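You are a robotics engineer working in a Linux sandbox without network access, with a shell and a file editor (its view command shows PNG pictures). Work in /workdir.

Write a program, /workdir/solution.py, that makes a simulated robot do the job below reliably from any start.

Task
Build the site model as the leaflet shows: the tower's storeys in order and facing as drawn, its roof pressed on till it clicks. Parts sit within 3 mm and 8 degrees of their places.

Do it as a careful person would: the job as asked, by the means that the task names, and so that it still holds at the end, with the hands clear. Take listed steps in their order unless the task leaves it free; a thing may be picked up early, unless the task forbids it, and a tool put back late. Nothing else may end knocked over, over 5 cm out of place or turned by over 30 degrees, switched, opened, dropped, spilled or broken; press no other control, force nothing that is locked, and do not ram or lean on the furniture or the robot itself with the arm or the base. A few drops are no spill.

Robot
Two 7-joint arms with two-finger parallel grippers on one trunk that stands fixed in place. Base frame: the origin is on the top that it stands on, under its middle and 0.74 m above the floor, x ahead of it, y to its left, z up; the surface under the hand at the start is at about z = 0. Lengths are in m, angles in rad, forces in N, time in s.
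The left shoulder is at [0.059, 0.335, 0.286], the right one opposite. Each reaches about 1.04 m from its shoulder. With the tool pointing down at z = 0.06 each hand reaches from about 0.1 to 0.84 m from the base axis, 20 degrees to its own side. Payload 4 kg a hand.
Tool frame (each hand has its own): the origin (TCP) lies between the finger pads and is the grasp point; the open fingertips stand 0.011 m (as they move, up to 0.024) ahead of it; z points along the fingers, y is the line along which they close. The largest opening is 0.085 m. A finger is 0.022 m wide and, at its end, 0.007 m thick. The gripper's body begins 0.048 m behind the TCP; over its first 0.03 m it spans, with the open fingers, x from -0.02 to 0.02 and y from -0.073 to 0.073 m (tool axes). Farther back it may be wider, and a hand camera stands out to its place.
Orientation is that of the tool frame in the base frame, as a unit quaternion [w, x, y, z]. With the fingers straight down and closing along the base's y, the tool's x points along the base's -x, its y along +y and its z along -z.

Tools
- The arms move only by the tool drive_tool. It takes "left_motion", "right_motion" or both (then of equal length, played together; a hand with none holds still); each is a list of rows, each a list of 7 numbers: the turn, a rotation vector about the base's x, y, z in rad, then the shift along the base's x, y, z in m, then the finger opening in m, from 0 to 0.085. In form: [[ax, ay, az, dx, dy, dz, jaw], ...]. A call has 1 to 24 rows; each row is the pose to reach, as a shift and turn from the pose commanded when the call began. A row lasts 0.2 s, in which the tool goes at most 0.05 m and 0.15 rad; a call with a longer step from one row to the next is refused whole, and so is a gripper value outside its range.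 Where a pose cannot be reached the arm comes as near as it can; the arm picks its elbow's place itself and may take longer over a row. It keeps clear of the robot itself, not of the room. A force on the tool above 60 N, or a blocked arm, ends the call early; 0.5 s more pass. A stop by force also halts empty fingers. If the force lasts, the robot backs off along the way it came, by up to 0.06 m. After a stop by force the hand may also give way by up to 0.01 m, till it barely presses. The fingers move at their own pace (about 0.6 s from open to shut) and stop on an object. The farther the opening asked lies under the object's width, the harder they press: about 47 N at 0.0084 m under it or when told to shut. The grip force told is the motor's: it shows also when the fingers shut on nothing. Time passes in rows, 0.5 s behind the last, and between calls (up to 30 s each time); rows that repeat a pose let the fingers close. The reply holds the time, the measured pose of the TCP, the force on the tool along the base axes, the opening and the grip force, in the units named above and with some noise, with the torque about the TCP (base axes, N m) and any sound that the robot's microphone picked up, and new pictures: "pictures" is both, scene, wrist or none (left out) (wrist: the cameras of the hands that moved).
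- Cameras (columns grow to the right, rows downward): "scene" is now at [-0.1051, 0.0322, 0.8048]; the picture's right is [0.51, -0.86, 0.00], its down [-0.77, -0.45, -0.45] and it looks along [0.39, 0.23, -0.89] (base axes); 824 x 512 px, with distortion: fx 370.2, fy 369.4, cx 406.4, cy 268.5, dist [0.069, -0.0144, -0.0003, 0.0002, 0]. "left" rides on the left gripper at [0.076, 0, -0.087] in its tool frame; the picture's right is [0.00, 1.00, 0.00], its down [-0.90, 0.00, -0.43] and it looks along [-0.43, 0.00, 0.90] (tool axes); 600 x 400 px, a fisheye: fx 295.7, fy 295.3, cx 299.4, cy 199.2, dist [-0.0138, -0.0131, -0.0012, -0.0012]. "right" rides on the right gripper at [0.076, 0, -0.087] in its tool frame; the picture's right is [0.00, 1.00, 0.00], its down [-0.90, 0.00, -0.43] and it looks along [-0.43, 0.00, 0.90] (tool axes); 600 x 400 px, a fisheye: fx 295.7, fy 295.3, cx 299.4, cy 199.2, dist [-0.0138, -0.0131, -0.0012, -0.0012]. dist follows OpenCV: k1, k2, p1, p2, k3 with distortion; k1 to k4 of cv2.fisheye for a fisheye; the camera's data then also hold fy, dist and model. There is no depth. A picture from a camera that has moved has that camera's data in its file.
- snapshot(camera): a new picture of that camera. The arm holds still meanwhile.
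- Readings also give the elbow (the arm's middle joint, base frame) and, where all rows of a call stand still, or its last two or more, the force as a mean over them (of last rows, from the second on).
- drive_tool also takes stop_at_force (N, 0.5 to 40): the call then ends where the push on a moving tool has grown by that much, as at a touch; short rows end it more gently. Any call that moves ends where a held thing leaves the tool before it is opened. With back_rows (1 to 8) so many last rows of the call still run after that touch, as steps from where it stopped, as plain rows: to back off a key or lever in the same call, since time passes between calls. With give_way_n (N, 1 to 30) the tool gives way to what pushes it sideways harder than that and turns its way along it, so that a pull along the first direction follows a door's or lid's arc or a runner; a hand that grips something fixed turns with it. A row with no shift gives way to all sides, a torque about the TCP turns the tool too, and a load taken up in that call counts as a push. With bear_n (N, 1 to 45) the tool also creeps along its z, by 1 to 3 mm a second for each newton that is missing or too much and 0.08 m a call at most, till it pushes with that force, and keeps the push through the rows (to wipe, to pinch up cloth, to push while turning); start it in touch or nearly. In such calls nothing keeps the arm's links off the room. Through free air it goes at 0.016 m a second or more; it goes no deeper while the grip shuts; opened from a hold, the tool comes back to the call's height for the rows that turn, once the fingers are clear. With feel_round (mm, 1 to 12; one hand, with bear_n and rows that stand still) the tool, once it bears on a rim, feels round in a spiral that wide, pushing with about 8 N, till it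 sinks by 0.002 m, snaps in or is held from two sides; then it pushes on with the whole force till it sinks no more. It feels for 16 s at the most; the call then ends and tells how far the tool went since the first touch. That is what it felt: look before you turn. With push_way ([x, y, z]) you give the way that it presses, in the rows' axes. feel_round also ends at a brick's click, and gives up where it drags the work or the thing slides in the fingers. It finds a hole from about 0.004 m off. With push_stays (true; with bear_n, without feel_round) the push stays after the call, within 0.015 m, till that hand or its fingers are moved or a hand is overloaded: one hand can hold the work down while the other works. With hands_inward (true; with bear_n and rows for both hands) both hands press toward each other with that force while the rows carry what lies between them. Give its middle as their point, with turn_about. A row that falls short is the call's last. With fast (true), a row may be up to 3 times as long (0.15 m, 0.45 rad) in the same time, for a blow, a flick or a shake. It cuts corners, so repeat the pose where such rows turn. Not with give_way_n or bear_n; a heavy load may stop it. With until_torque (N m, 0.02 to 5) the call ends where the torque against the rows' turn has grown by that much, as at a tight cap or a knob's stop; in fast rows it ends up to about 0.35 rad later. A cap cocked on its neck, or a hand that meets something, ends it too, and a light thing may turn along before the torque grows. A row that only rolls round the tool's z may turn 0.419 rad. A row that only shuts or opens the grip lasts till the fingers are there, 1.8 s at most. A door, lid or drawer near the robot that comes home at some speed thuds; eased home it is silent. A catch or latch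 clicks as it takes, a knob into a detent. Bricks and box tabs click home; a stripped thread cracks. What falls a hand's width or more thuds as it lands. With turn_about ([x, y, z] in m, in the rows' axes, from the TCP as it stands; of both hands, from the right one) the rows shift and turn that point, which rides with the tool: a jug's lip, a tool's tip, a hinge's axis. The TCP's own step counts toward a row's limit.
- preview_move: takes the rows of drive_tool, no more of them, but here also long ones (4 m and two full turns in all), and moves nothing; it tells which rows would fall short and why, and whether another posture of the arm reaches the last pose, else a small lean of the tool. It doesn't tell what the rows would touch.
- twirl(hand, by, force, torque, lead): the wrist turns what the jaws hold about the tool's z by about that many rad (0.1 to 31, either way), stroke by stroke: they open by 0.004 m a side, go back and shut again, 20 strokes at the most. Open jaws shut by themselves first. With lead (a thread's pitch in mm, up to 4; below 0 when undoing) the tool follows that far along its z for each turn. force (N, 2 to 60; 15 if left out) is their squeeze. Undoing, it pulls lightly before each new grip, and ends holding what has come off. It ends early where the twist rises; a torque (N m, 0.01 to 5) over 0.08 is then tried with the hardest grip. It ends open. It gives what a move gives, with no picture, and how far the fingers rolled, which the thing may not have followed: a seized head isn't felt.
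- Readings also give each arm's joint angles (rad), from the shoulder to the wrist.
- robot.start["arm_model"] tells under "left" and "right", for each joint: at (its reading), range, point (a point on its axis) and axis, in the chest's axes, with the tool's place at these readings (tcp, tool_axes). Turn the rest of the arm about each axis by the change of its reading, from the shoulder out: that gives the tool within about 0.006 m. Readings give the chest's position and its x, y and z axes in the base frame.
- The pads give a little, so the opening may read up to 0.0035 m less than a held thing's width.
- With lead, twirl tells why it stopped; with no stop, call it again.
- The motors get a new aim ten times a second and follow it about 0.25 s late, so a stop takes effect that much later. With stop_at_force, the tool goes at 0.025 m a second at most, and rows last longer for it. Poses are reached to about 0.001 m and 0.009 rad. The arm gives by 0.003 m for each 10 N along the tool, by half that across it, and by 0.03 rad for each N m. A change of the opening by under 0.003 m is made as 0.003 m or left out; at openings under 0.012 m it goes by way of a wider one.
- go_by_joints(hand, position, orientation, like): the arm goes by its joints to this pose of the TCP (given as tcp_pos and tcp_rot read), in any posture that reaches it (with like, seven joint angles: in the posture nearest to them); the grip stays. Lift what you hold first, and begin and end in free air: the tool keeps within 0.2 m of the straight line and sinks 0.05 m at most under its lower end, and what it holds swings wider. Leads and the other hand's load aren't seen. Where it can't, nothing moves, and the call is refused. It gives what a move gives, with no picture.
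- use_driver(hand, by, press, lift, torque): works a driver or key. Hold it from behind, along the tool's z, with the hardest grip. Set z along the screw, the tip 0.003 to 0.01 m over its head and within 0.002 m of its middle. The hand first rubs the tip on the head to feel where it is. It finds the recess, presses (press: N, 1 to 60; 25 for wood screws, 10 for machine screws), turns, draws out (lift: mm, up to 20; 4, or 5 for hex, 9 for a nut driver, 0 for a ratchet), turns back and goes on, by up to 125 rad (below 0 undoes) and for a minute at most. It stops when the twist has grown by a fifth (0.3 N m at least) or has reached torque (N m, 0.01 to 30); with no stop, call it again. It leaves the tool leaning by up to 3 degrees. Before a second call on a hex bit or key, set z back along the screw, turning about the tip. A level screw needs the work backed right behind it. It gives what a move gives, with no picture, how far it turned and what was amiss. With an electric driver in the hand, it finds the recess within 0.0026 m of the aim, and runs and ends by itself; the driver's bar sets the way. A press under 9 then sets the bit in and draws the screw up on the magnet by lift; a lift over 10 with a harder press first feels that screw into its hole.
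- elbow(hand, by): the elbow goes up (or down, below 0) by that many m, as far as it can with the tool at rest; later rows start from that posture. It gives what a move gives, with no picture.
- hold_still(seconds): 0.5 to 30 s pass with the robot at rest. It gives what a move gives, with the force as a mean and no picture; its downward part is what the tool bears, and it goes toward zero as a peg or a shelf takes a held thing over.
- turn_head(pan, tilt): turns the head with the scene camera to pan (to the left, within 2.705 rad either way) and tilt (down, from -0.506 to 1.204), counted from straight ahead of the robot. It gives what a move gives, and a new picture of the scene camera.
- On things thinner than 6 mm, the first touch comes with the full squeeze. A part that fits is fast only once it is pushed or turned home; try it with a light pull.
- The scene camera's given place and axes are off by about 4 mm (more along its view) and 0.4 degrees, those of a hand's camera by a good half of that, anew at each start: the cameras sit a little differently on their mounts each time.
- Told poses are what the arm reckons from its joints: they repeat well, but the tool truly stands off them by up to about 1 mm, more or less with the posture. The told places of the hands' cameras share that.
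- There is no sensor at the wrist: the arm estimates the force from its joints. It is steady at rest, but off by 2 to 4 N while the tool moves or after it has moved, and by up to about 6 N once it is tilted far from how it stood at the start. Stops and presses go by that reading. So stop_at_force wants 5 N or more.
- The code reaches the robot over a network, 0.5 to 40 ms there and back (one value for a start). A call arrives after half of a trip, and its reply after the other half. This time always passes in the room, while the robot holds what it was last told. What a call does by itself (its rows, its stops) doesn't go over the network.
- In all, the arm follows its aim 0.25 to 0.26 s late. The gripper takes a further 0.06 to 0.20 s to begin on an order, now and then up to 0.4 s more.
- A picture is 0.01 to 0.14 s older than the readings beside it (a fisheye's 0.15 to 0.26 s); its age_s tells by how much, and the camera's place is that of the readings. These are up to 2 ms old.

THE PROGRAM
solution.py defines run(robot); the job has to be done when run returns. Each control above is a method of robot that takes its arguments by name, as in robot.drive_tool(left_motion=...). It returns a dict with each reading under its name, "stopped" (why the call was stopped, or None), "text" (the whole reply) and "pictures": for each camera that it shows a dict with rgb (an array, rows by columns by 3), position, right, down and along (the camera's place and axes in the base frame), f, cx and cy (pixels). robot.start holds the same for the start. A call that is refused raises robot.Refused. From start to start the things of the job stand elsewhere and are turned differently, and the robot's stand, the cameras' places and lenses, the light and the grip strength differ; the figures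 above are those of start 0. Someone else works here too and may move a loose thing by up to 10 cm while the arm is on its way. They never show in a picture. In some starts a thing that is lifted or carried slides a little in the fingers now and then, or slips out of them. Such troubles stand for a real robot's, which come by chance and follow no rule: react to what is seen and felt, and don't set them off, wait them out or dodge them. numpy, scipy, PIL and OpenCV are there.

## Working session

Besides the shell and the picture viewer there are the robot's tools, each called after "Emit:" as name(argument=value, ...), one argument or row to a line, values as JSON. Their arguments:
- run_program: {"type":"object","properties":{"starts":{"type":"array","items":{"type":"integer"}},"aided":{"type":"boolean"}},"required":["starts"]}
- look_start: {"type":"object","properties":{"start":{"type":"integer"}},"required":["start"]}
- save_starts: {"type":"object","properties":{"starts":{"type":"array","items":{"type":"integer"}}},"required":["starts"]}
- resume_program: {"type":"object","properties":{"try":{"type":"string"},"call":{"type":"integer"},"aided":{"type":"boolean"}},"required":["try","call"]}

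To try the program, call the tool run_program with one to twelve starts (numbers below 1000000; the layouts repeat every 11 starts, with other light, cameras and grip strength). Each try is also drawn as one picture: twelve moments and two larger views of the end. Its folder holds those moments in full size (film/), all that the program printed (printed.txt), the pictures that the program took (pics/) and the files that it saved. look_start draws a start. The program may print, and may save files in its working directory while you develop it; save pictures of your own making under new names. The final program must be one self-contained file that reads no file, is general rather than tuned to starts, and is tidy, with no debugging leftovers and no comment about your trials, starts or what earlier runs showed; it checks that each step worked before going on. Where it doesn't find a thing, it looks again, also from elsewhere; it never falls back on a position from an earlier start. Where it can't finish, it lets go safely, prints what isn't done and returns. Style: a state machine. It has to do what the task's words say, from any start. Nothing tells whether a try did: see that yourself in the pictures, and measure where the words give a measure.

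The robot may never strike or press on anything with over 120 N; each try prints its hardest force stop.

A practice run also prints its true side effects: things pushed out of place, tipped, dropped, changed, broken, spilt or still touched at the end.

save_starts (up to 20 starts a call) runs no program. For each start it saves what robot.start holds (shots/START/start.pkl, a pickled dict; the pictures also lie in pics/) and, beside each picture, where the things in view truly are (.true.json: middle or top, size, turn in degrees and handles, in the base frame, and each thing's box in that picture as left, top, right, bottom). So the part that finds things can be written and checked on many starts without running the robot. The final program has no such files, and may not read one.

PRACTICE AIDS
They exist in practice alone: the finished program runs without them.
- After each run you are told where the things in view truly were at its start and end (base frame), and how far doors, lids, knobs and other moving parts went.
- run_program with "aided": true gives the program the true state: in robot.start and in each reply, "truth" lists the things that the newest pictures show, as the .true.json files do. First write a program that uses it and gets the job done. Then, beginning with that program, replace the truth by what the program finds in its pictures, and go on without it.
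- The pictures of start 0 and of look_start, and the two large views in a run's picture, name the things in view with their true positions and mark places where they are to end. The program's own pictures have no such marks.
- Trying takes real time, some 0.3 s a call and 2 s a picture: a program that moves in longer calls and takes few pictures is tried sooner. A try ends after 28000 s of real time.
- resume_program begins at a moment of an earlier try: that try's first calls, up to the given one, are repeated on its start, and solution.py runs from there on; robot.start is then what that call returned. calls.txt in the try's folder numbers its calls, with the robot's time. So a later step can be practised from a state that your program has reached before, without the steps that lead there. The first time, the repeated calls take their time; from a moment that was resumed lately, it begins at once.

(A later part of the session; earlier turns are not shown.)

```bash
cd /workdir && cat src/a_geometry.py src/b_kit.py src/c_view.py
```

```text
from functools import cached_property
from itertools import combinations, product

import cv2
import numpy as np
from scipy.optimize import least_squares
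from scipy.spatial import ConvexHull
from scipy.spatial.transform import Rotation

MM = 1e-3
DEG = np.pi / 180
X, Y, Z = np.eye(3)


# ------------------------------------------------------------------ geometry

def turn(vector):
    """Rotation matrix (or matrices) of a rotation vector."""
    return Rotation.from_rotvec(vector).as_matrix()


def turn_vector(matrix):
    return Rotation.from_matrix(matrix).as_rotvec()


def frame(place=(0, 0, 0), axes=np.eye(3)):
    """Homogeneous pose (or poses)."""
    place, axes = np.asarray(place, float), np.asarray(axes, float)
    pose = np.zeros(np.broadcast_shapes(place.shape[:-1], axes.shape[:-2]) + (4, 4))
    pose[..., :3, :3], pose[..., :3, 3], pose[..., 3, 3] = axes, place, 1
    return pose


def inverse(pose):
    back = np.swapaxes(pose[..., :3, :3], -1, -2)
    return frame(-(back @ pose[..., :3, 3:])[..., 0], back)


def carry(pose, points):
    """Points of a body, brought to where the body stands."""
    points = np.asarray(points, float)
    if points.ndim == 1:
        return pose[..., :3, :3] @ points + pose[..., :3, 3]
    return points @ np.swapaxes(pose[..., :3, :3], -1, -2) + pose[..., None, :3, 3]


def shifted(pose, shift):
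    return frame(pose[..., :3, 3] + shift, pose[..., :3, :3])


def nudged(pose, step):
    """The pose after a shift step[:3] and a turn step[3:] about its own origin."""
    return frame(pose[:3, 3] + step[:3], turn(step[3:]) @ pose[:3, :3])


def difference(pose, origin):
    """The step with which nudged() brings origin to pose."""
    return np.r_[pose[:3, 3] - origin[:3, 3], turn_vector(pose[:3, :3] @ origin[:3, :3].T)]


def levelled(pose, z):
    """The pose set level, at the height z."""
    return frame((*pose[:2, 3], z), turn(Z * np.arctan2(pose[1, 0], pose[0, 0])))


def unit(vectors):
    return vectors / (np.linalg.norm(vectors, axis=-1, keepdims=True) + 1e-12)


def spread(shift, angle):
    """Covariance of a pose from its deviations in mm and degrees."""
    return np.diag(np.r_[np.ones(3) * shift * MM, np.ones(3) * angle * DEG] ** 2)


def box(xs, ys, zs):
    return np.array([(x, y, z) for x in xs for y in ys for z in zs], float)


def ring(radius, z, centre=(0, 0), sides=32):
    angle = np.arange(sides) * 2 * np.pi / sides
    return np.c_[centre[0] + radius * np.cos(angle), centre[1] + radius * np.sin(angle), np.full(sides, z)]


def lathe(profile, centre=(0, 0), sides=32):
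    return np.vstack([ring(radius, z, centre, sides) for radius, z in profile])


def patch(xs, ys, z):
    return np.array([(xs[0], ys[0], z), (xs[1], ys[0], z), (xs[1], ys[1], z), (xs[0], ys[1], z)], float)


def along(start, end, pitch):
    """Evenly spread points between two ends, about pitch apart."""
    count = max(1, int(round(np.linalg.norm(end - start) / pitch)))
    return start + (end - start) * ((np.arange(count) + 0.5) / count)[:, None]


# ------------------------------------------------------------------ the kit

class Shape:
    """A body for the eye: convex solids with flat marks, each given as (colour, points in mm).

    The outline of a mark runs anticlockwise as seen from outside.
    """

    SMOOTH, CREASE, MARK = range(3)

    def __init__(self, solids, marks=(), pitch=2.0):
        self.hulls = [ConvexHull(points * MM) for _, points in solids]
        self.planes = [np.unique(hull.equations.round(7), axis=0) for hull in self.hulls]
        self.corners = np.vstack([hull.points[hull.vertices] for hull in self.hulls])
        self.low, self.high = self.corners.min(0), self.corners.max(0)
        self.middle = (self.low + self.high) / 2
        self.radius = np.linalg.norm(self.corners - self.middle, axis=1).max()
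        marks = [(colour, np.asarray(outline, float) * MM) for colour, outline in marks]
        edges, skin = [], []
        for (colour, _), hull in zip(solids, self.hulls):
            alike = [planes for (other, _), planes in zip(solids, self.planes) if other == colour]
            edges += self._solid_edges(colour, hull, alike, pitch * MM)
            skin += self._solid_skin(colour, hull, marks, 2 * pitch * MM)
        for colour, outline in marks:
            edges += self._mark_edges(colour, outline, pitch * MM)
        (self.edge_at, self.edge_way, self.edge_faces, self.edge_out, self.edge_length,
         self.edge_kind, self.edge_colour) = map(np.array, zip(*edges))
        at, normal, colour = map(np.array, zip(*skin))
        bare = ~self._within(self.planes, at + 0.2 * MM * normal)
        self.skin_at, self.skin_normal, self.skin_colour = at[bare], normal[bare], colour[bare]

    @staticmethod
    def _within(solids, points):
        return np.any([(points @ planes[:, :3].T + planes[:, 3]).max(1) < 0 for planes in solids], 0)

    def _solid_edges(self, colour, hull, alike, pitch):
        """Points on the solid's edges, save where it lies flush against a solid of the same colour."""
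        normals = hull.equations[:, :3]
        for face, (corners, neighbours) in enumerate(zip(hull.simplices, hull.neighbors)):
            for k, other in enumerate(neighbours):
                bend = normals[face] @ normals[other]
                if other < face or bend > 0.99999:
                    continue
                start, end = hull.points[np.delete(corners, k)]
                points = along(start, end, pitch)
                kind = self.CREASE if bend < 0.8 else self.SMOOTH
                beside = 0.3 * MM * (normals[face] - normals[other])
                flush = (self._within(alike, points + beside) | self._within(alike, points - beside)) & (abs(bend) < 0.1)
                for point in points[~flush]:
                    yield (point, unit(end - start), normals[[face, other]], unit(normals[face] + normals[other]),
                           np.linalg.norm(end - start) / len(points), kind, colour)

    def _mark_edges(self, colour, outline, pitch):
        normal = unit(np.cross(outline[1] - outline[0], outline[2] - outline[1]))
        for start, end in zip(outline, np.roll(outline, -1, 0)):
            way, length = unit(end - start), np.linalg.norm(end - start)
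            margin = way * min(0.5 * pitch, 0.25 * length)
            points = along(start + margin, end - margin, pitch)
            for point in points:
                yield point, way, (normal, normal), np.cross(way, normal), length / len(points), self.MARK, colour

    @staticmethod
    def _solid_skin(colour, hull, marks, pitch):
        corners = hull.points[hull.simplices]
        areas = np.linalg.norm(np.cross(corners[:, 1] - corners[:, 0], corners[:, 2] - corners[:, 0]), axis=1) / 2
        ticks = np.arange(0.5, areas.sum() / pitch ** 2) * pitch ** 2
        face = np.searchsorted(np.cumsum(areas), ticks)
        depth = np.sqrt((np.cumsum(areas)[face] - ticks) / areas[face])[:, None]
        side = (np.arange(len(face)) * 0.618034 % 1)[:, None]
        a, b, c = corners[face].transpose(1, 0, 2)
        points = a + depth * (b - a + side * (c - b))
        colours = np.full(len(points), colour, object)
        for mark_colour, outline in marks:
            sides = np.roll(outline, -1, 0) - outline
            normal = unit(np.cross(sides[0], sides[1]))
            inside = (np.einsum('nkj,kj->nk', points[:, None] - outline, np.cross(sides, normal)) < 0).all(1)
            colours[inside & (np.abs((points - outline[0]) @ normal) < MM)] = mark_colour
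        return zip(points, hull.equations[face, :3], colours)

    def hides(self, eye, points):
        """Which of the points (body frame) lie behind the body as seen from the eye."""
        hidden = np.zeros(len(points), bool)
        for planes in self.planes:
            at_eye = planes[:, :3] @ eye + planes[:, 3] + 0.15 * MM
            at_point = points @ planes[:, :3].T + planes[:, 3] + 0.15 * MM
            crossing = at_eye / (at_eye - at_point + 1e-15)
            enters = np.where((at_eye > 0) & (at_point <= 0), crossing, 0).max(1)
            leaves = np.where((at_eye <= 0) & (at_point > 0), crossing, 1).min(1)
            hidden |= (enters < leaves) & ~((at_eye > 0) & (at_point > 0)).any(1)
        return hidden


def window(facing, wall, left, right, low, high):
    """A pane in the upright wall that faces the given way (degrees), wall mm from the middle."""
    pane = np.array([(wall, left, low), (wall, right, low), (wall, right, high), (wall, left, high)])
    return 'dark', pane @ turn(Z * facing * DEG).T


def storey_shape(colour, width, hole, terrace):
    marks = [('hole', patch((hole - 9.35, hole + 9.35), (-7.33, 7.33), 22)),
             ('hole', patch((hole - 9.35, hole + 9.35), (-7.33, 7.33), 0)[::-1])]
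    if terrace:
        marks.append(('lime', patch((12, 25.7), (-17.8, 17.8), 22.1)))
    for facing in (0, 90, 180, 270):
        wall, side = (width / 2, 58) if facing % 180 else (29, width)
        middles, half = (np.arange(-3, 4) * 8.0, 3.0) if side == 58 else (np.arange(-2.5, 3) * 6.9, 2.65)
        for middle in middles:
            left, right = np.clip((middle - half, middle + half), 2.1 - side / 2, side / 2 - 2.1)
            marks += [window(facing, wall + 0.1, left, right, *row) for row in ((4.2, 8.8), (13.2, 18))]
    return Shape([(colour, box((-29, 29), (-width / 2, width / 2), (0, 22)))], marks)


def hall_shape():
    body = np.vstack([box((-29, 29), (-18, 18), (0, 23.1)), box((-29, 29), (0,), (36.6,))])
    return Shape([('yellow', body)], [window(facing, 18.1, k * 10.5 - 3, k * 10.5 + 3, 8.4, 19.7)
                                      for facing in (90, 270) for k in range(-2, 3)])


def dome_shape():
    cap = [(23.5, 19.4), (22.8, 24), (21.4, 28), (18.8, 32), (14.6, 36), (8.1, 39.3), (1.5, 41)]
    return Shape([('white', lathe([(25, 0), (25, 19.4)], sides=48)), ('purple', lathe(cap, sides=40))],
                 [window(facing, 25.1, -2.1, 2.1, 7.6, 16.3) for facing in range(0, 360, 30)])


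def bridge_shape():
    arch = [(0, 17), (12, 16.5), (22, 15.1), (30, 13), (35, 9.3), (35, 0)]
    rails = [np.vstack([box((-x, x), ys, (z,)) for x, z in arch]) for ys in ((-9, -6.5), (6.5, 9))]
    holes = [('hole', outline) for x in (-24.1, 24.1)
             for outline in (ring(2.8, 7, (x, 0), 12), ring(2.8, 0, (x, 0), 12)[::-1])]
    return Shape([('pink', solid) for solid in (box((-35, 35), (-6.5, 6.5), (0, 7)), *rails)], holes, pitch=1.6)


def tree_shape():
    trunk, crown = [(2.3, 0), (2.85, 0.8), (2.85, 18.4)], [(4, 18.4), (11.75, 24.1), (11.75, 35.6), (7.8, 44.1), (1.8, 48)]
    return Shape([('brown', lathe(trunk, sides=24)), ('green', lathe(crown, sides=24))], pitch=1.2)


ROOF_TOP = 15


def roof_shape():
    return Shape([('red', box((-17, 17), (-15, 15), (0, ROOF_TOP))),
                  ('white', lathe([(1.8, ROOF_TOP), (1, 34)], sides=12))], pitch=1.5)


# Places on the plate, in mm from the middle of its top; x runs along the river.
CORE, CORE_TOP = (22.0, 57.25), 117.3
HALL_SEAT, DOME_RING, SEAT_TOP = (45.9, -66.5), (-43.4, -85.4), 6.0
ABUTMENTS, ABUTMENT_TOP, PEG_TOP = ((-45.5, -28.1), (-45.5, 20.15)), 8.9, 15.7
SOCKETS, SOCKET_TOP = ((-5.15, -40.3), (-56.6, 58.35), (-56.6, 100.6)), 8.3
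PLATE_SIZE, BOARD_SIZE = (160, 240, 20.2), (250, 660, 8)
PLATE_TOP = (PLATE_SIZE[2] + BOARD_SIZE[2]) * MM


def plate_shape():
    core = np.vstack([box((-7, 7), (-9, 9), (0, CORE_TOP - 3)), box((-5.4, 5.4), (-7.4, 7.4), (CORE_TOP,))])
    solids = [('white', box((-80, 80), (-120, 120), (-0.2, 0))), ('grey', core + (*CORE, 0))]
    solids += [('white', lathe([(7.1, 0), (7.1, SOCKET_TOP)], at, 20)) for at in SOCKETS]
    solids += [('white', box((-9, 9), (-6, 6), (0, ABUTMENT_TOP)) + (*at, 0)) for at in ABUTMENTS]
    marks = [('river', patch((-80, 80), (-14, 6), 0)), ('dark', patch((-27.2, -16), (9.4, 120), 0)),
             ('lime', patch((-75, 9.6), (-115, -21.45), 0)), ('lime', patch((-75, -34.9), (33.4, 115), 0))]
    marks += [('dark', ring(3.33, SOCKET_TOP, at, 12)) for at in SOCKETS]
    return Shape(solids, marks, pitch=3.0)


def board_shape():
    return Shape([('board', box((-125, 125), (-330, 330), (-8, 0)))], pitch=8.0)


# ------------------------------------------------------------------ pictures

# Hue in degrees, its leeway, and the least saturation of each paint.
PAINTS = {'orange': (20, 10, 0.45), 'yellow': (43, 10, 0.45), 'lime': (97, 17, 0.2), 'green': (130, 14, 0.38),
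          'board': (153, 15, 0.2), 'teal': (183, 14, 0.35), 'river': (205, 10, 0.25), 'blue': (223, 14, 0.35),
          'purple': (263, 20, 0.25), 'pink': (343, 9, 0.4), 'red': (359, 9, 0.4), 'brown': (22, 18, 0.22)}


def ramp(value, low, high):
    return np.clip((value - low) / (high - low), 0, 1)


class View:
    """One picture with its camera."""

    def __init__(self, picture, mount=np.eye(4), hand=None):
        self.lens = picture
        axes = np.array([picture['right'], picture['down'], picture['along']]).T
        self.told = frame(picture['position'], Rotation.from_matrix(axes).as_matrix())
        self.remount(mount)
        self.rgb = np.asarray(picture['rgb'], np.float32)[..., :3] / 255
        self.blockers = [hand] if hand else []
        self._balance()

    def remount(self, mount):
        self.pose = self.told @ mount
        self.eye = self.pose[:3, 3]
        self.maps = {}

    def _balance(self):
        """Take the colour cast from the bright, nearly grey pixels."""
        pixels = cv2.blur(self.rgb, (3, 3))[::4, ::4].reshape(-1, 3)
        top, least = pixels.max(1), pixels.min(1)
        grey = (least > 0.7 * top) & (top > 0.5 * np.percentile(top, 97)) & (top < 0.97)
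        white = np.median(pixels[grey], axis=0) if grey.sum() > 100 else np.full(3, 0.7)
        self.white = float(white.mean())
        smooth = cv2.GaussianBlur(self.rgb * (self.white / white).astype(np.float32), (0, 0), 0.9)
        self.hue, self.saturation, self.value = cv2.split(cv2.cvtColor(smooth, cv2.COLOR_RGB2HSV))
        self.light = smooth.mean(2) / self.white

    def project(self, points, widest=1.0):
        local = (np.asarray(points) - self.eye) @ self.pose[:3, :3]
        k = self.lens['dist']
        if self.lens['model'] == 'fisheye':
            off = np.hypot(local[..., 0], local[..., 1]) + 1e-12
            angle = np.arctan2(off, local[..., 2])
            scale = angle * np.polyval([k[3], k[2], k[1], k[0], 1], angle ** 2) / off
            x, y, seen = local[..., 0] * scale, local[..., 1] * scale, angle < widest
        else:
            depth = np.maximum(local[..., 2], 1e-6)
            x, y = local[..., 0] / depth, local[..., 1] / depth
            r2 = np.minimum(x * x + y * y, 4)
            scale = np.polyval([k[4], k[1], k[0], 1], r2)
            x, y, seen = (x * scale + 2 * k[2] * x * y + k[3] * (r2 + 2 * x * x),
                          y * scale + 2 * k[3] * x * y + k[2] * (r2 + 2 * y * y), r2 < 2.5)
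        pixels = np.stack([self.lens['f'] * x + self.lens['cx'], self.lens['fy'] * y + self.lens['cy']], -1)
        return np.where(seen[..., None], pixels, -1e4).astype(np.float32)

    def inside(self, pixels, border=3):
        rows, columns = self.hue.shape
        return ((pixels > border) & (pixels < (columns - 1 - border, rows - 1 - border))).all(-1)

    @staticmethod
    def read(image, pixels, mode=cv2.INTER_LINEAR):
        flat = np.ascontiguousarray(pixels, np.float32).reshape(-1, 2)
        sheet = np.resize(flat, (len(flat) // 512 + 1, 512, 2))
        values = cv2.remap(image, sheet, None, mode).reshape(-1, *image.shape[2:])
        return values[:len(flat)].reshape(pixels.shape[:-1] + image.shape[2:])

    def paint(self, colour):
        """For each pixel, from 0 to 1, how much it looks like that colour."""
        if colour not in self.maps:
            if colour in PAINTS:
                hue, leeway, least = PAINTS[colour]
                off = np.abs((self.hue - hue + 180) % 360 - 180)
                image = (ramp(off, 1.4 * leeway, 0.7 * leeway) * ramp(self.saturation, 0.7 * least, 1.1 * least)
                         * ramp(self.value, 0.04, 0.1))
            elif colour == 'white':
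                image = ramp(self.saturation, 0.35, 0.2) * ramp(self.light, 0.25, 0.45)
            elif colour == 'grey':
                image = ramp(self.saturation, 0.3, 0.15) * ramp(self.light, 1.0, 0.8)
            else:
                image = ramp(self.light / (cv2.blur(self.light, (21, 21)) + 0.02), 0.85, 0.6)
            self.maps[colour] = image.astype(np.float32)
        return self.maps[colour]

    def free(self):
        """1 where the picture shows the room, 0 where it shows the hand."""
        if 'free' not in self.maps:
            mask = np.ones(self.hue.shape, np.float32)
            for shape, pose in self.blockers:
                for hull in shape.hulls:
                    pixels = self.project(carry(pose, hull.points[hull.vertices]), widest=1.6)
                    pixels = pixels[pixels[:, 0] > -5e3]
                    if len(pixels) > 2:
                        cv2.fillConvexPoly(mask, cv2.convexHull(pixels.astype(np.int32)), 0)
            self.maps['free'] = cv2.erode(mask, np.ones((5, 5)))
        return self.maps['free']

    def evidence(self, colour):
        """For each pixel, how much it speaks for (above 0) or against a surface of that colour lying there."""
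        if (colour, 'evidence') not in self.maps:
            gain, doubt = {'white': (0.75, 0.6), 'grey': (0.5, 0.4), 'dark': (1.4, 0.3), 'hole': (1.2, 0.2),
                           'brown': (1.2, 0.3), 'lime': (3, 1)}.get(colour, (2, 1))
            self.maps[colour, 'evidence'] = (gain * self.paint(colour) - doubt) * self.free()
        return self.maps[colour, 'evidence']

    def blocked(self, points, others=()):
        """Which points lie behind the hand or behind the other bodies, given as (shape, pose)."""
        hidden = np.zeros(len(points), bool)
        for shape, pose in [*self.blockers, *others]:
            back = inverse(pose)
            eye, local = carry(back, self.eye), carry(back, points)
            near = np.linalg.norm(np.cross(unit(local - eye), shape.middle - eye), axis=1) < shape.radius
            if near.any():
                hidden[near] |= shape.hides(eye, local[near])
        return hidden
```

```bash
cd /workdir && cat src/d_fit.py src/e_hand.py src/f_parts.py
```

```text
# ------------------------------------------------------------------ fitting shapes to pictures

class Outline:
    """The edges of a shape that a view should show: where they lie and which way is across them."""

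    def __init__(self, view, shape, pose, others=()):
        axes = pose[:3, :3]
        eye = carry(inverse(pose), view.eye)
        ray = unit(shape.edge_at - eye)
        facing = -np.einsum('nkj,nj->nk', shape.edge_faces, ray)
        rim = (facing[:, 0] > 0) != (facing[:, 1] > 0)
        keep = rim | ((shape.edge_kind != Shape.SMOOTH) & (facing.min(1) > 0.2))
        keep[keep] = view.inside(view.project(carry(pose, shape.edge_at[keep])), 5)
        keep[keep] = ~shape.hides(eye, shape.edge_at[keep] + 0.4 * MM * shape.edge_out[keep])
        square = np.cross(shape.edge_way, ray)
        across = np.where((shape.edge_kind == Shape.SMOOTH)[:, None],
                          shape.edge_out - ray * (shape.edge_out * ray).sum(1, keepdims=True),
                          square * np.sign((square * shape.edge_out).sum(1, keepdims=True) + 1e-12))
        across = unit(across) @ axes.T
        points = carry(pose, shape.edge_at)
        pixel = np.linalg.norm(points - view.eye, axis=1) / view.lens['f']
        for side in (-2, 2):
            keep[keep] = ~view.blocked((points + side * pixel[:, None] * across)[keep], others)
        self.local, self.points, self.across, self.pixel = (a[keep] for a in (shape.edge_at, points, across, pixel))
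        self.colour, self.rim, self.mark = shape.edge_colour[keep], rim[keep], shape.edge_kind[keep] == Shape.MARK
        self.weight = np.minimum(1, (shape.edge_length * np.linalg.norm(square, axis=1) / pixel)[keep] / 5)
        self.weight[~self.rim & ~self.mark] *= 0.5
        self.slope = np.c_[self.across, np.cross(self.points - pose[:3, 3], self.across)] / self.pixel[:, None]

    def measure(self, view, leeway):
        """For each edge point: how many pixels outward its edge truly is, and how sure that is."""
        start = view.project(self.points)
        way = view.project(self.points + self.across * self.pixel[:, None]) - start
        way[np.abs(way) > 5] = 0
        reach = np.ceil(2.2 * leeway.max()) + 3
        steps = np.arange(-reach, reach + 0.1, 0.5)
        track = start[:, None] + steps[:, None] * way[:, None]
        beside = way[:, None, ::-1] * (1, -1)
        line = sum(view.read(view.rgb, track + k * beside, cv2.INTER_CUBIC) for k in (-1.2, 0, 1.2)) / (3 * view.white)
        change = line[:, 6:-2] - line[:, 2:-6]
        rise = np.linalg.norm(change, axis=2)
        strength = np.maximum(rise / (0.25 + line[:, 4:-4].mean(2)) - 0.03, 0)
        trust = strength / (strength + 0.12) * self._likeness(view, track, change.sum(2))
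        trust *= view.inside(track[:, 4:-4], 2)
        peak = (rise >= np.roll(rise, 1, 1)) & (rise > np.roll(rise, -1, 1))
        peak[:, [0, -1]] = False
        best = np.argmax(peak * trust * np.exp(-0.5 * (steps[4:-4] / leeway[:, None]) ** 2), axis=1)
        rows, best = np.arange(len(best)), np.clip(best, 1, rise.shape[1] - 2)
        before, top, after = rise[rows, best - 1], rise[rows, best], rise[rows, best + 1]
        offset = steps[4:-4][best] + np.clip(0.25 * (before - after) / np.minimum(before - 2 * top + after, -1e-9), -0.3, 0.3)
        brighter = np.tanh(4 * change[rows, best].mean(1) / (line[rows, best + 4].mean(1) + 0.1))
        return offset, (peak * trust)[rows, best], brighter

    def _likeness(self, view, track, brightening):
        """How well the colours on the two sides of each spot suit the edge that is sought."""
        like = np.ones_like(brightening)
        shade = 0.5 * ramp(view.read(view.light, track[:, :-8]), 0.3, 0.15) * (brightening > 0)
        for colour in set(self.colour):
            rows = self.colour == colour
            if colour in ('dark', 'hole'):
                like[rows] = np.where(brightening[rows] > 0, 1, 0.3 * (colour == 'hole'))
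                continue
            paint = view.read(view.paint(colour), track[rows])
            inner, outer = paint[:, :-8], paint[:, 8:]
            if colour in ('white', 'grey'):
                like[rows] = 0.1 + 0.9 * inner
            else:
                border = (self.rim | self.mark)[rows, None]
                like[rows] = 0.08 + 0.92 * np.maximum(inner, shade[rows]) * np.where(border, 1 - 0.75 * outer, outer)
        return like


class Estimate:
    """A pose with its covariance; match is the share of the edges that were found where they should be."""

    def __init__(self, pose, cov, match=0.0, support=0.0):
        self.pose, self.cov, self.match, self.support = pose, cov, match, support

    @property
    def upright(self):
        return self.pose[2, 2] > 0.85

    def moved(self, change):
        """The same estimate, told in another frame."""
        both = np.kron(np.eye(2), change[:3, :3])
        return Estimate(change @ self.pose, both @ self.cov @ both.T, self.match, self.support)

    def loosened(self, cov):
        return Estimate(self.pose, self.cov + cov, self.match, self.support)


def fit(views, shape, prior, others=()):
    """Refine a pose on the edges that the views show."""
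    known = np.zeros((7, 7))
    known[:6, :6], known[6, 6] = np.linalg.inv(prior.cov), 1 / 0.3 ** 2
    pose, bleed = prior.pose, 0.0
    for narrowing in (1, 0.7, 0.45, 0.3, 0.15, 0):
        found = []
        for view in views:
            edges = Outline(view, shape, pose, others)
            if edges.weight.sum() > 2:
                doubt = np.sqrt(np.einsum('ni,ij,nj->n', edges.slope, prior.cov, edges.slope))
                leeway = np.maximum(np.minimum(doubt, 12) * narrowing, 1.2)
                offset, trust, brighter = edges.measure(view, leeway)
                found.append((offset, trust, leeway, edges.weight, np.c_[edges.slope, -brighter]))
        if not found:
            return Estimate(prior.pose, prior.cov)
        offset, trust, leeway, length, slope = map(np.concatenate, zip(*found))
        step, pull = np.r_[np.zeros(6), bleed], known @ np.r_[difference(prior.pose, pose), 0]
        for scale in (1.0, 0.7, 0.5, 0.4):
            weight = length * trust / (1 + ((offset - slope @ step) / (scale * leeway)) ** 2) / (0.6 * leeway) ** 2
            total = known + slope.T @ (slope * weight[:, None])
            step = np.linalg.solve(total, slope.T @ (weight * offset) + pull)
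        pose, bleed = nudged(pose, step[:6]), step[6]
    support = (length * ramp(trust, 0.1, 0.4) * ramp(np.abs(offset - slope @ step), 1.5, 0.7)).sum()
    return Estimate(pose, np.linalg.inv(total)[:6, :6], support / length.sum(), support)


def fill(views, shape, poses):
    """For each pose, how well the colours of the shape's visible faces agree with the views (1 is perfect)."""
    stride = slice(None, None, max(1, len(shape.skin_at) // 500))
    at, normals, colours = shape.skin_at[stride], shape.skin_normal[stride], shape.skin_colour[stride]
    agreed, best = np.zeros(len(poses)), np.zeros(len(poses))
    for view in views:
        facing = np.maximum(unit(carry(inverse(poses), view.eye) - shape.middle) @ normals.T, 0)
        for colour in set(colours):
            rows, columns = np.nonzero(facing * (colours == colour) > 0.1)
            pixels = view.project(carry(poses, at[colours == colour])[rows, np.cumsum(colours == colour)[columns] - 1])
            agreed += np.bincount(rows, facing[rows, columns] * view.read(view.evidence(colour), pixels), len(poses))
            best += np.bincount(rows, facing[rows, columns] * view.read(view.free(), pixels), len(poses)) * {
                'white': 0.15, 'grey': 0.1, 'dark': 0.5, 'hole': 0.5, 'lime': 2}.get(colour, 1)
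    return agreed, best


def calibrate(views, estimates):
    """How the hand's camera truly sits on its mount, and the plate's pose, from several fits of the plate."""
    seen = [inverse(view.pose) @ estimate.pose for view, estimate in zip(views, estimates)]
    weights = [np.linalg.cholesky(np.linalg.inv(estimate.cov + spread(0.4, 0.1))).T for estimate in estimates]
    first = estimates[0].pose

    def misfit(x):
        mount, plate = nudged(np.eye(4), x[:6]), nudged(first, x[6:])
        return np.concatenate([w @ difference(view.told @ mount @ pose, plate) for view, pose, w in zip(views, seen, weights)]
                              + [x[:3] / (3 * MM), x[3:6] / (0.35 * DEG), plate[:2, 2] / (0.1 * DEG),
                                 [(plate[2, 3] - PLATE_TOP) / (0.6 * MM)]])

    best = least_squares(misfit, np.zeros(12), x_scale=MM, loss='soft_l1', f_scale=2).x
    return nudged(np.eye(4), best[:6]), nudged(first, best[6:])


# ------------------------------------------------------------------ room for the hand

class Blocks:
    """Rounded boxes: poses, half sizes of their cores, and the radii by which the cores are padded."""

    def __init__(self, poses, halves, radii):
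        self.poses, self.halves, self.radii = poses, halves, radii

    @classmethod
    def of(cls, xs, ys, zs, radius=0.0, pose=np.eye(4)):
        """One block from its outer measures in mm."""
        low, high = np.sort([xs, ys, zs], axis=1).T * MM
        halves = np.maximum((high - low) / 2 - radius * MM, 0)
        return cls((pose @ frame((low + high) / 2))[None], halves[None], np.array([radius * MM]))

    @classmethod
    def rod(cls, start, end, radius):
        """Capsules between points, in m."""
        start, end = np.atleast_2d(start, end)
        way = unit(end - start + 1e-9)
        side = unit(np.cross(way, (0.36, 0.48, 0.8)))
        poses = frame((start + end) / 2, np.stack([side, np.cross(way, side), way], -1))
        return cls(poses, np.linalg.norm(end - start, axis=1)[:, None] / 2 * Z, np.ones(len(start)) * radius)

    def __add__(self, other):
        return Blocks(np.concatenate([self.poses, other.poses]), np.concatenate([self.halves, other.halves]),
                      np.concatenate([self.radii, other.radii]))

    def __getitem__(self, rows):
        return Blocks(self.poses[rows], self.halves[rows], self.radii[rows])

    def at(self, pose, margin=0.0):
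        """The blocks at one pose, or at each of many, padded by a margin."""
        poses = (pose[..., None, :, :] @ self.poses).reshape(-1, 4, 4)
        copies = len(poses) // len(self.poses)
        return Blocks(poses, np.tile(self.halves, (copies, 1)), np.tile(self.radii, copies) + margin)

    def gaps(self, other, far=0.03):
        """For each block a lower bound of its distance to the other blocks, far at the most."""
        gaps = np.full(len(self.poses), far, float)
        size = np.linalg.norm(self.halves, axis=1) + self.radii
        for pose, half, radius in zip(other.poses, other.halves, other.radii):
            middle = (self.poses[:, :3, 3] - pose[:3, 3]) @ pose[:3, :3]
            outward = middle - np.clip(middle, -half, half)
            near = np.flatnonzero(np.linalg.norm(outward, axis=1) - size - radius < gaps)
            if len(near) == 0:
                continue
            own = np.swapaxes(self.poses[near, :3, :3], 1, 2) @ pose[:3, :3]
            middle, halves = middle[near], self.halves[near]
            reach = np.clip(-np.einsum('nij,nj->ni', own, middle), -halves, halves)
            nearest = middle + np.einsum('ni,nij->nj', reach, own)
            ways = unit(np.concatenate([
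                own, np.broadcast_to(np.eye(3), own.shape), np.cross(own[:, :, None], np.eye(3)).reshape(-1, 9, 3) + 1e-9,
                outward[near, None] + 1e-9, (nearest - np.clip(nearest, -half, half))[:, None] + 1e-9], axis=1))
            apart = (np.abs(np.einsum('nkj,nj->nk', ways, middle)) - np.abs(ways) @ half
                     - np.einsum('nki,ni->nk', np.abs(ways @ np.swapaxes(own, 1, 2)), halves))
            gaps[near] = np.minimum(gaps[near], apart.max(1) - self.radii[near] - radius)
        return gaps

    def shape(self, colour='dark'):
        corners = box((-1, 1), (-1, 1), (-1, 1))
        return Shape([(colour, carry(pose, corners * (half + radius)) / MM)
                      for pose, half, radius in zip(self.poses, self.halves, self.radii)], pitch=30)


def clearance(blocks, poses, obstacles, far=0.03):
    """The room between the blocks and the obstacles at each of the poses."""
    if len(poses) == 0:
        return np.zeros(0)
    return blocks.at(poses).gaps(obstacles, far).reshape(len(poses), -1).min(1)


def lowest(blocks, poses):
    """The height of the blocks' lowest point at each of the poses."""
    placed = blocks.at(poses)
    bottoms = placed.poses[:, 2, 3] - (np.abs(placed.poses[:, 2, :3]) * placed.halves).sum(1) - placed.radii
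    return bottoms.reshape(len(poses), -1).min(1)


WIDEST = 0.085
CAMERA = np.array([0.076, 0, -0.087])


def fingertip(opening):
    """How far the fingertips stand ahead of the TCP; they advance as the fingers close."""
    return np.sqrt(57.5 ** 2 - (opening / MM / 2 - 5.7) ** 2) * MM - 0.033


def hand_blocks(opening):
    """The hand in its tool frame: first the four blocks of the fingertips, then linkage, body and camera."""
    inner, tip = opening / MM / 2, fingertip(opening) / MM

    def link(start, end, width, thickness):
        way = np.subtract(end, start)
        pose = frame(np.r_[0, start] * MM, turn(-X * np.arctan2(*way)))
        return Blocks.of((-width / 2, width / 2), (-thickness / 2, thickness / 2), (-5, np.hypot(*way) + 5), 3, pose)

    swing = np.arctan2(37, 44) - np.arctan2(inner - 5.7, tip + 33) - 0.12
    crank = (30.6 + 31.7 * np.cos(swing), -83.5 + 31.7 * np.sin(swing))
    tips = Blocks.of((-11, 11), (inner, inner + 8), (tip - 38, tip)) + Blocks.of(
        (-11, 11), (inner + 4, inner + 14), (tip - 40, tip - 5), 2)
    links = (link((13, -77.5), (inner + 7.5, tip - 44.5), 39, 12) + link(crank, (inner + 25.5, tip - 51), 30, 14)
             + link((inner + 8, tip - 42), (inner + 25, tip - 50), 28, 14) + link((30.6, -83.5), crank, 30, 16))
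    mirror = frame(axes=turn(Z * np.pi))
    return (tips + tips.at(mirror) + links + links.at(mirror)
            + Blocks.of((-20, 20), (-19, 19), (-80, -50), 2) + Blocks.of((-32, 32), (-22, 22), (-100, -59), 2)
            + Blocks.of((-33, 33), (-40, 40), (-112, -70), 12)
            + Blocks.of((-40, 40), (-42, 42), (-170, -80), 38) + Blocks.of((-57, -25), (-17, 17), (-121, -83), 2)
            + Blocks.of((61, 100), (-15, 15), (-117, -78), 4) + Blocks.of((30, 75), (-12, 12), (-125, -100), 2)
            + Blocks.of((20, 83), (-47, 47), (-173, -129), 10) + Blocks.rod(-0.17 * Z, -0.31 * Z, 0.048))


def hand_shape(opening):
    """What of the hand its own camera sees."""
    return hand_blocks(opening)[:14].at(np.eye(4), MM * np.r_[0, 1, 0, np.ones(11)]).shape()


# ------------------------------------------------------------------ kinds of parts and the leaflet

class Kind:
    """What is known of one kind of part; measures in mm, origin in the middle of its underside.

    sides: for each way to pinch it (the part's axis along which the fingers close, width, half length, low, high).
    turns: in how many turns about its upright it looks the same. rests: what may point up once it has toppled.
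    least_view: from how far off its upright (degrees) the camera sees its foot. steady: whether it can stand aslant.
    """

    def __init__(self, colour, shape, blocks, sides, turns, rests, least_view=0, steady=True):
        self.colour, self.shape, self.blocks, self.sides = colour, shape, blocks, sides
        self.twins = frame(axes=turn(np.arange(turns)[:, None] * Z * 2 * np.pi / turns))
        self.rests = [Rotation.align_vectors([Z], [up])[0].as_matrix() for up in [Z, *rests]]
        self.least_view, self.steady = least_view * DEG, steady

    def lying(self, axes, x, y, floor):
        """The pose (or poses) in which the part, turned so, has its middle over x, y and rests on the floor."""
        middle = axes @ self.shape.middle
        lowest = (axes[..., 2, :] @ self.shape.corners.T).min(-1)
        return frame(np.stack(np.broadcast_arrays(x - middle[..., 0], y - middle[..., 1], floor - lowest), -1), axes)

    @cached_property
    def grips(self):
        """All sound ways to hold the part: tool poses in its frame, widths, and costs."""
        found = []
        for axis, width, half, low, high in self.sides:
            face = box(np.linspace(-half, half, 2 * int(half / 2) + 1), (0,), np.linspace(low, high, 9)) * MM
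            spots = box(np.linspace(-1, 1, 5) * max(0.7 * half, 7), (0,), np.linspace(low + 4, high + 2, 6))[:, None] * MM
            pitches = turn(np.arange(0, 360, 7.5)[:, None] * DEG * Y)
            axes = np.concatenate([pitches, pitches @ turn(Z * np.pi)])
            spots = np.where(axes[:, 2:, 2] > 0.1, spots * (1, 1, -1) + (low + high) * MM * Z, spots)
            tools = frame(spots - axes[:, :, 2] * (fingertip(width * MM) - 10 * MM), axes).reshape(-1, 4, 4)
            on_pad = (carry(inverse(tools), face) - Z * fingertip(width * MM)) / MM
            touch = (np.abs(on_pad[..., 0]) < 9.5) & (on_pad[..., 2] < -1.5) & (on_pad[..., 2] > -34)
            if half:
                firmness = touch.mean(1) * 2 * half * (high - low) / 260
            else:
                firmness = touch.mean(1) * (high - low) / 9
            middle = touch @ face / np.maximum(touch.sum(1), 1)[:, None]
            cost = 3 * np.maximum(0, 1 - firmness) + np.abs(middle[:, 0]) / (25 * MM)
            tools = frame(axis * Z * width / 2 * MM, turn(np.cross(Y, axis) * np.pi / 2)) @ tools
            keep = (firmness > 0.45) | (touch.mean(1) > 0.4)
            hand = hand_blocks((width + 5) * MM)[:4] + hand_blocks(width * MM)[4:]
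            keep[keep] = clearance(hand, tools[keep], self.blocks) > 2 * MM
            found.append((tools[keep], np.full(keep.sum(), width * MM), cost[keep]))
        return [np.concatenate(column) for column in zip(*found)]


def make_kinds():
    def storey(colour, width=42, hole=-11.05, terrace=True):
        return Kind(colour, storey_shape(colour, width, hole, terrace),
                    Blocks.of((-29, 29), (-width / 2, width / 2), (0, 22)),
                    [(Y, width, 28, 1, 21), (X, 58, width / 2 - 1, 1, 21), (Z, 22, 28, 1 - width / 2, width / 2 - 1)],
                    1 if terrace else 2, [X, -X, Y, -Y, -Z])

    return {
        'hall': Kind('yellow', hall_shape(),
                     Blocks.of((-29, 29), (-18, 18), (0, 23)) + Blocks.of((-29, 29), (-14, 14), (9, 37), 8),
                     [(Y, 36, 28, 1, 22), (X, 58, 14, 1, 26)], 2, [X, Y, (0, 14, -18)]),
        'dome': Kind('purple', dome_shape(),
                     Blocks.of((-25, 25), (-25, 25), (-9, 41), 25) + Blocks.of((-19, 19), (-19, 19), (0, 20)),
                     [(Y, 50, 0, 1, 20)], 12, [X, (1, 0, -1), -Z]),
        'bridge': Kind('pink', bridge_shape(), Blocks.of((-35, 35), (-9, 9), (0, 17)),
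                       [(Y, 18, 24, 1, 15), (X, 70, 8, 0, 9)], 2, [Y, -Z]),
        'tree': Kind('green', tree_shape(),
                     Blocks.of((-12, 12), (-12, 12), (17, 48), 11) + Blocks.of((-3, 3), (-3, 3), (0, 20), 1),
                     [(Y, 24, 0, 24, 35), (Y, 6, 0, 1, 8), (Z, 48, 0, -2, 2)], 24, [X, (1, 0, 0.37)], least_view=48, steady=False),
        'orange storey': storey('orange', 58, 0, False), 'white storey': storey('white'),
        'teal storey': storey('teal'), 'blue storey': storey('blue'),
        'roof': Kind('red', roof_shape(),
                     Blocks.of((-17, 17), (-15, 15), (0, 15)) + Blocks.of((-2, 2), (-2, 2), (15, 34)),
                     [(Y, 30, 16, 1, 14), (X, 34, 14, 1, 14)], 2, [X, Y, (19, 0, -16), (0, 19, -14)])}


class Place:
    """Where a part belongs on the plate, and how far above that (entry, mm) it first meets its seat.

    Below the height inside, it has surely passed the rim. The roof stays proud of its place till it is pressed.
    """

    FLOOR = 1.0

    def __init__(self, kind, at, z, bearing, entry, hole=0.0):
        axes = turn(Z * bearing * DEG)
        self.kind, self.entry, self.inside = kind, entry * MM, max(entry - 5, 0.6 * entry) * MM
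        self.proud = 2 * MM * (kind == 'roof')
        self.pose = frame((np.r_[at, z + self.FLOOR] - axes @ X * hole) * MM, axes)


def leaflet_steps():
    """The leaflet's steps in order; the places within one step may be filled in any order."""
    tower = [('orange storey', 90, 0), ('white storey', -90, -11.05), ('teal storey', 90, -11.05),
             ('white storey', -90, -11.05), ('blue storey', 90, -11.05), ('roof', 90, 0)]
    return ([[Place('hall', HALL_SEAT, 0, 90, SEAT_TOP)], [Place('dome', DOME_RING, 0, 0, SEAT_TOP)],
             [Place('bridge', np.mean(ABUTMENTS, 0), ABUTMENT_TOP, 90, PEG_TOP - ABUTMENT_TOP)],
             [Place('tree', at, -0.5, 0, SOCKET_TOP + 0.5) for at in SOCKETS]]
            + [[Place(kind, CORE, 22 * level, bearing, CORE_TOP - 22 * level, hole)]
               for level, (kind, bearing, hole) in enumerate(tower)])


def plate_blocks():
    """The plate with all that is fixed on it, in its own frame."""
    def stud(at, half_x, half_y, top):
        return Blocks.of((at[0] - half_x, at[0] + half_x), (at[1] - half_y, at[1] + half_y), (-5, top))

    blocks = (Blocks.of((-80, 80), (-120, 120), (-PLATE_SIZE[2], 0)) + stud(CORE, 7, 9, CORE_TOP)
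              + stud(HALL_SEAT, 21.5, 32.5, SEAT_TOP) + stud(DOME_RING, 28, 28, SEAT_TOP))
    for at in SOCKETS:
        blocks += stud(at, 7, 7, SOCKET_TOP)
    for at in ABUTMENTS:
        blocks += stud(at, 9, 6, ABUTMENT_TOP) + stud(at, 2.5, 2.5, PEG_TOP)
    return blocks
```

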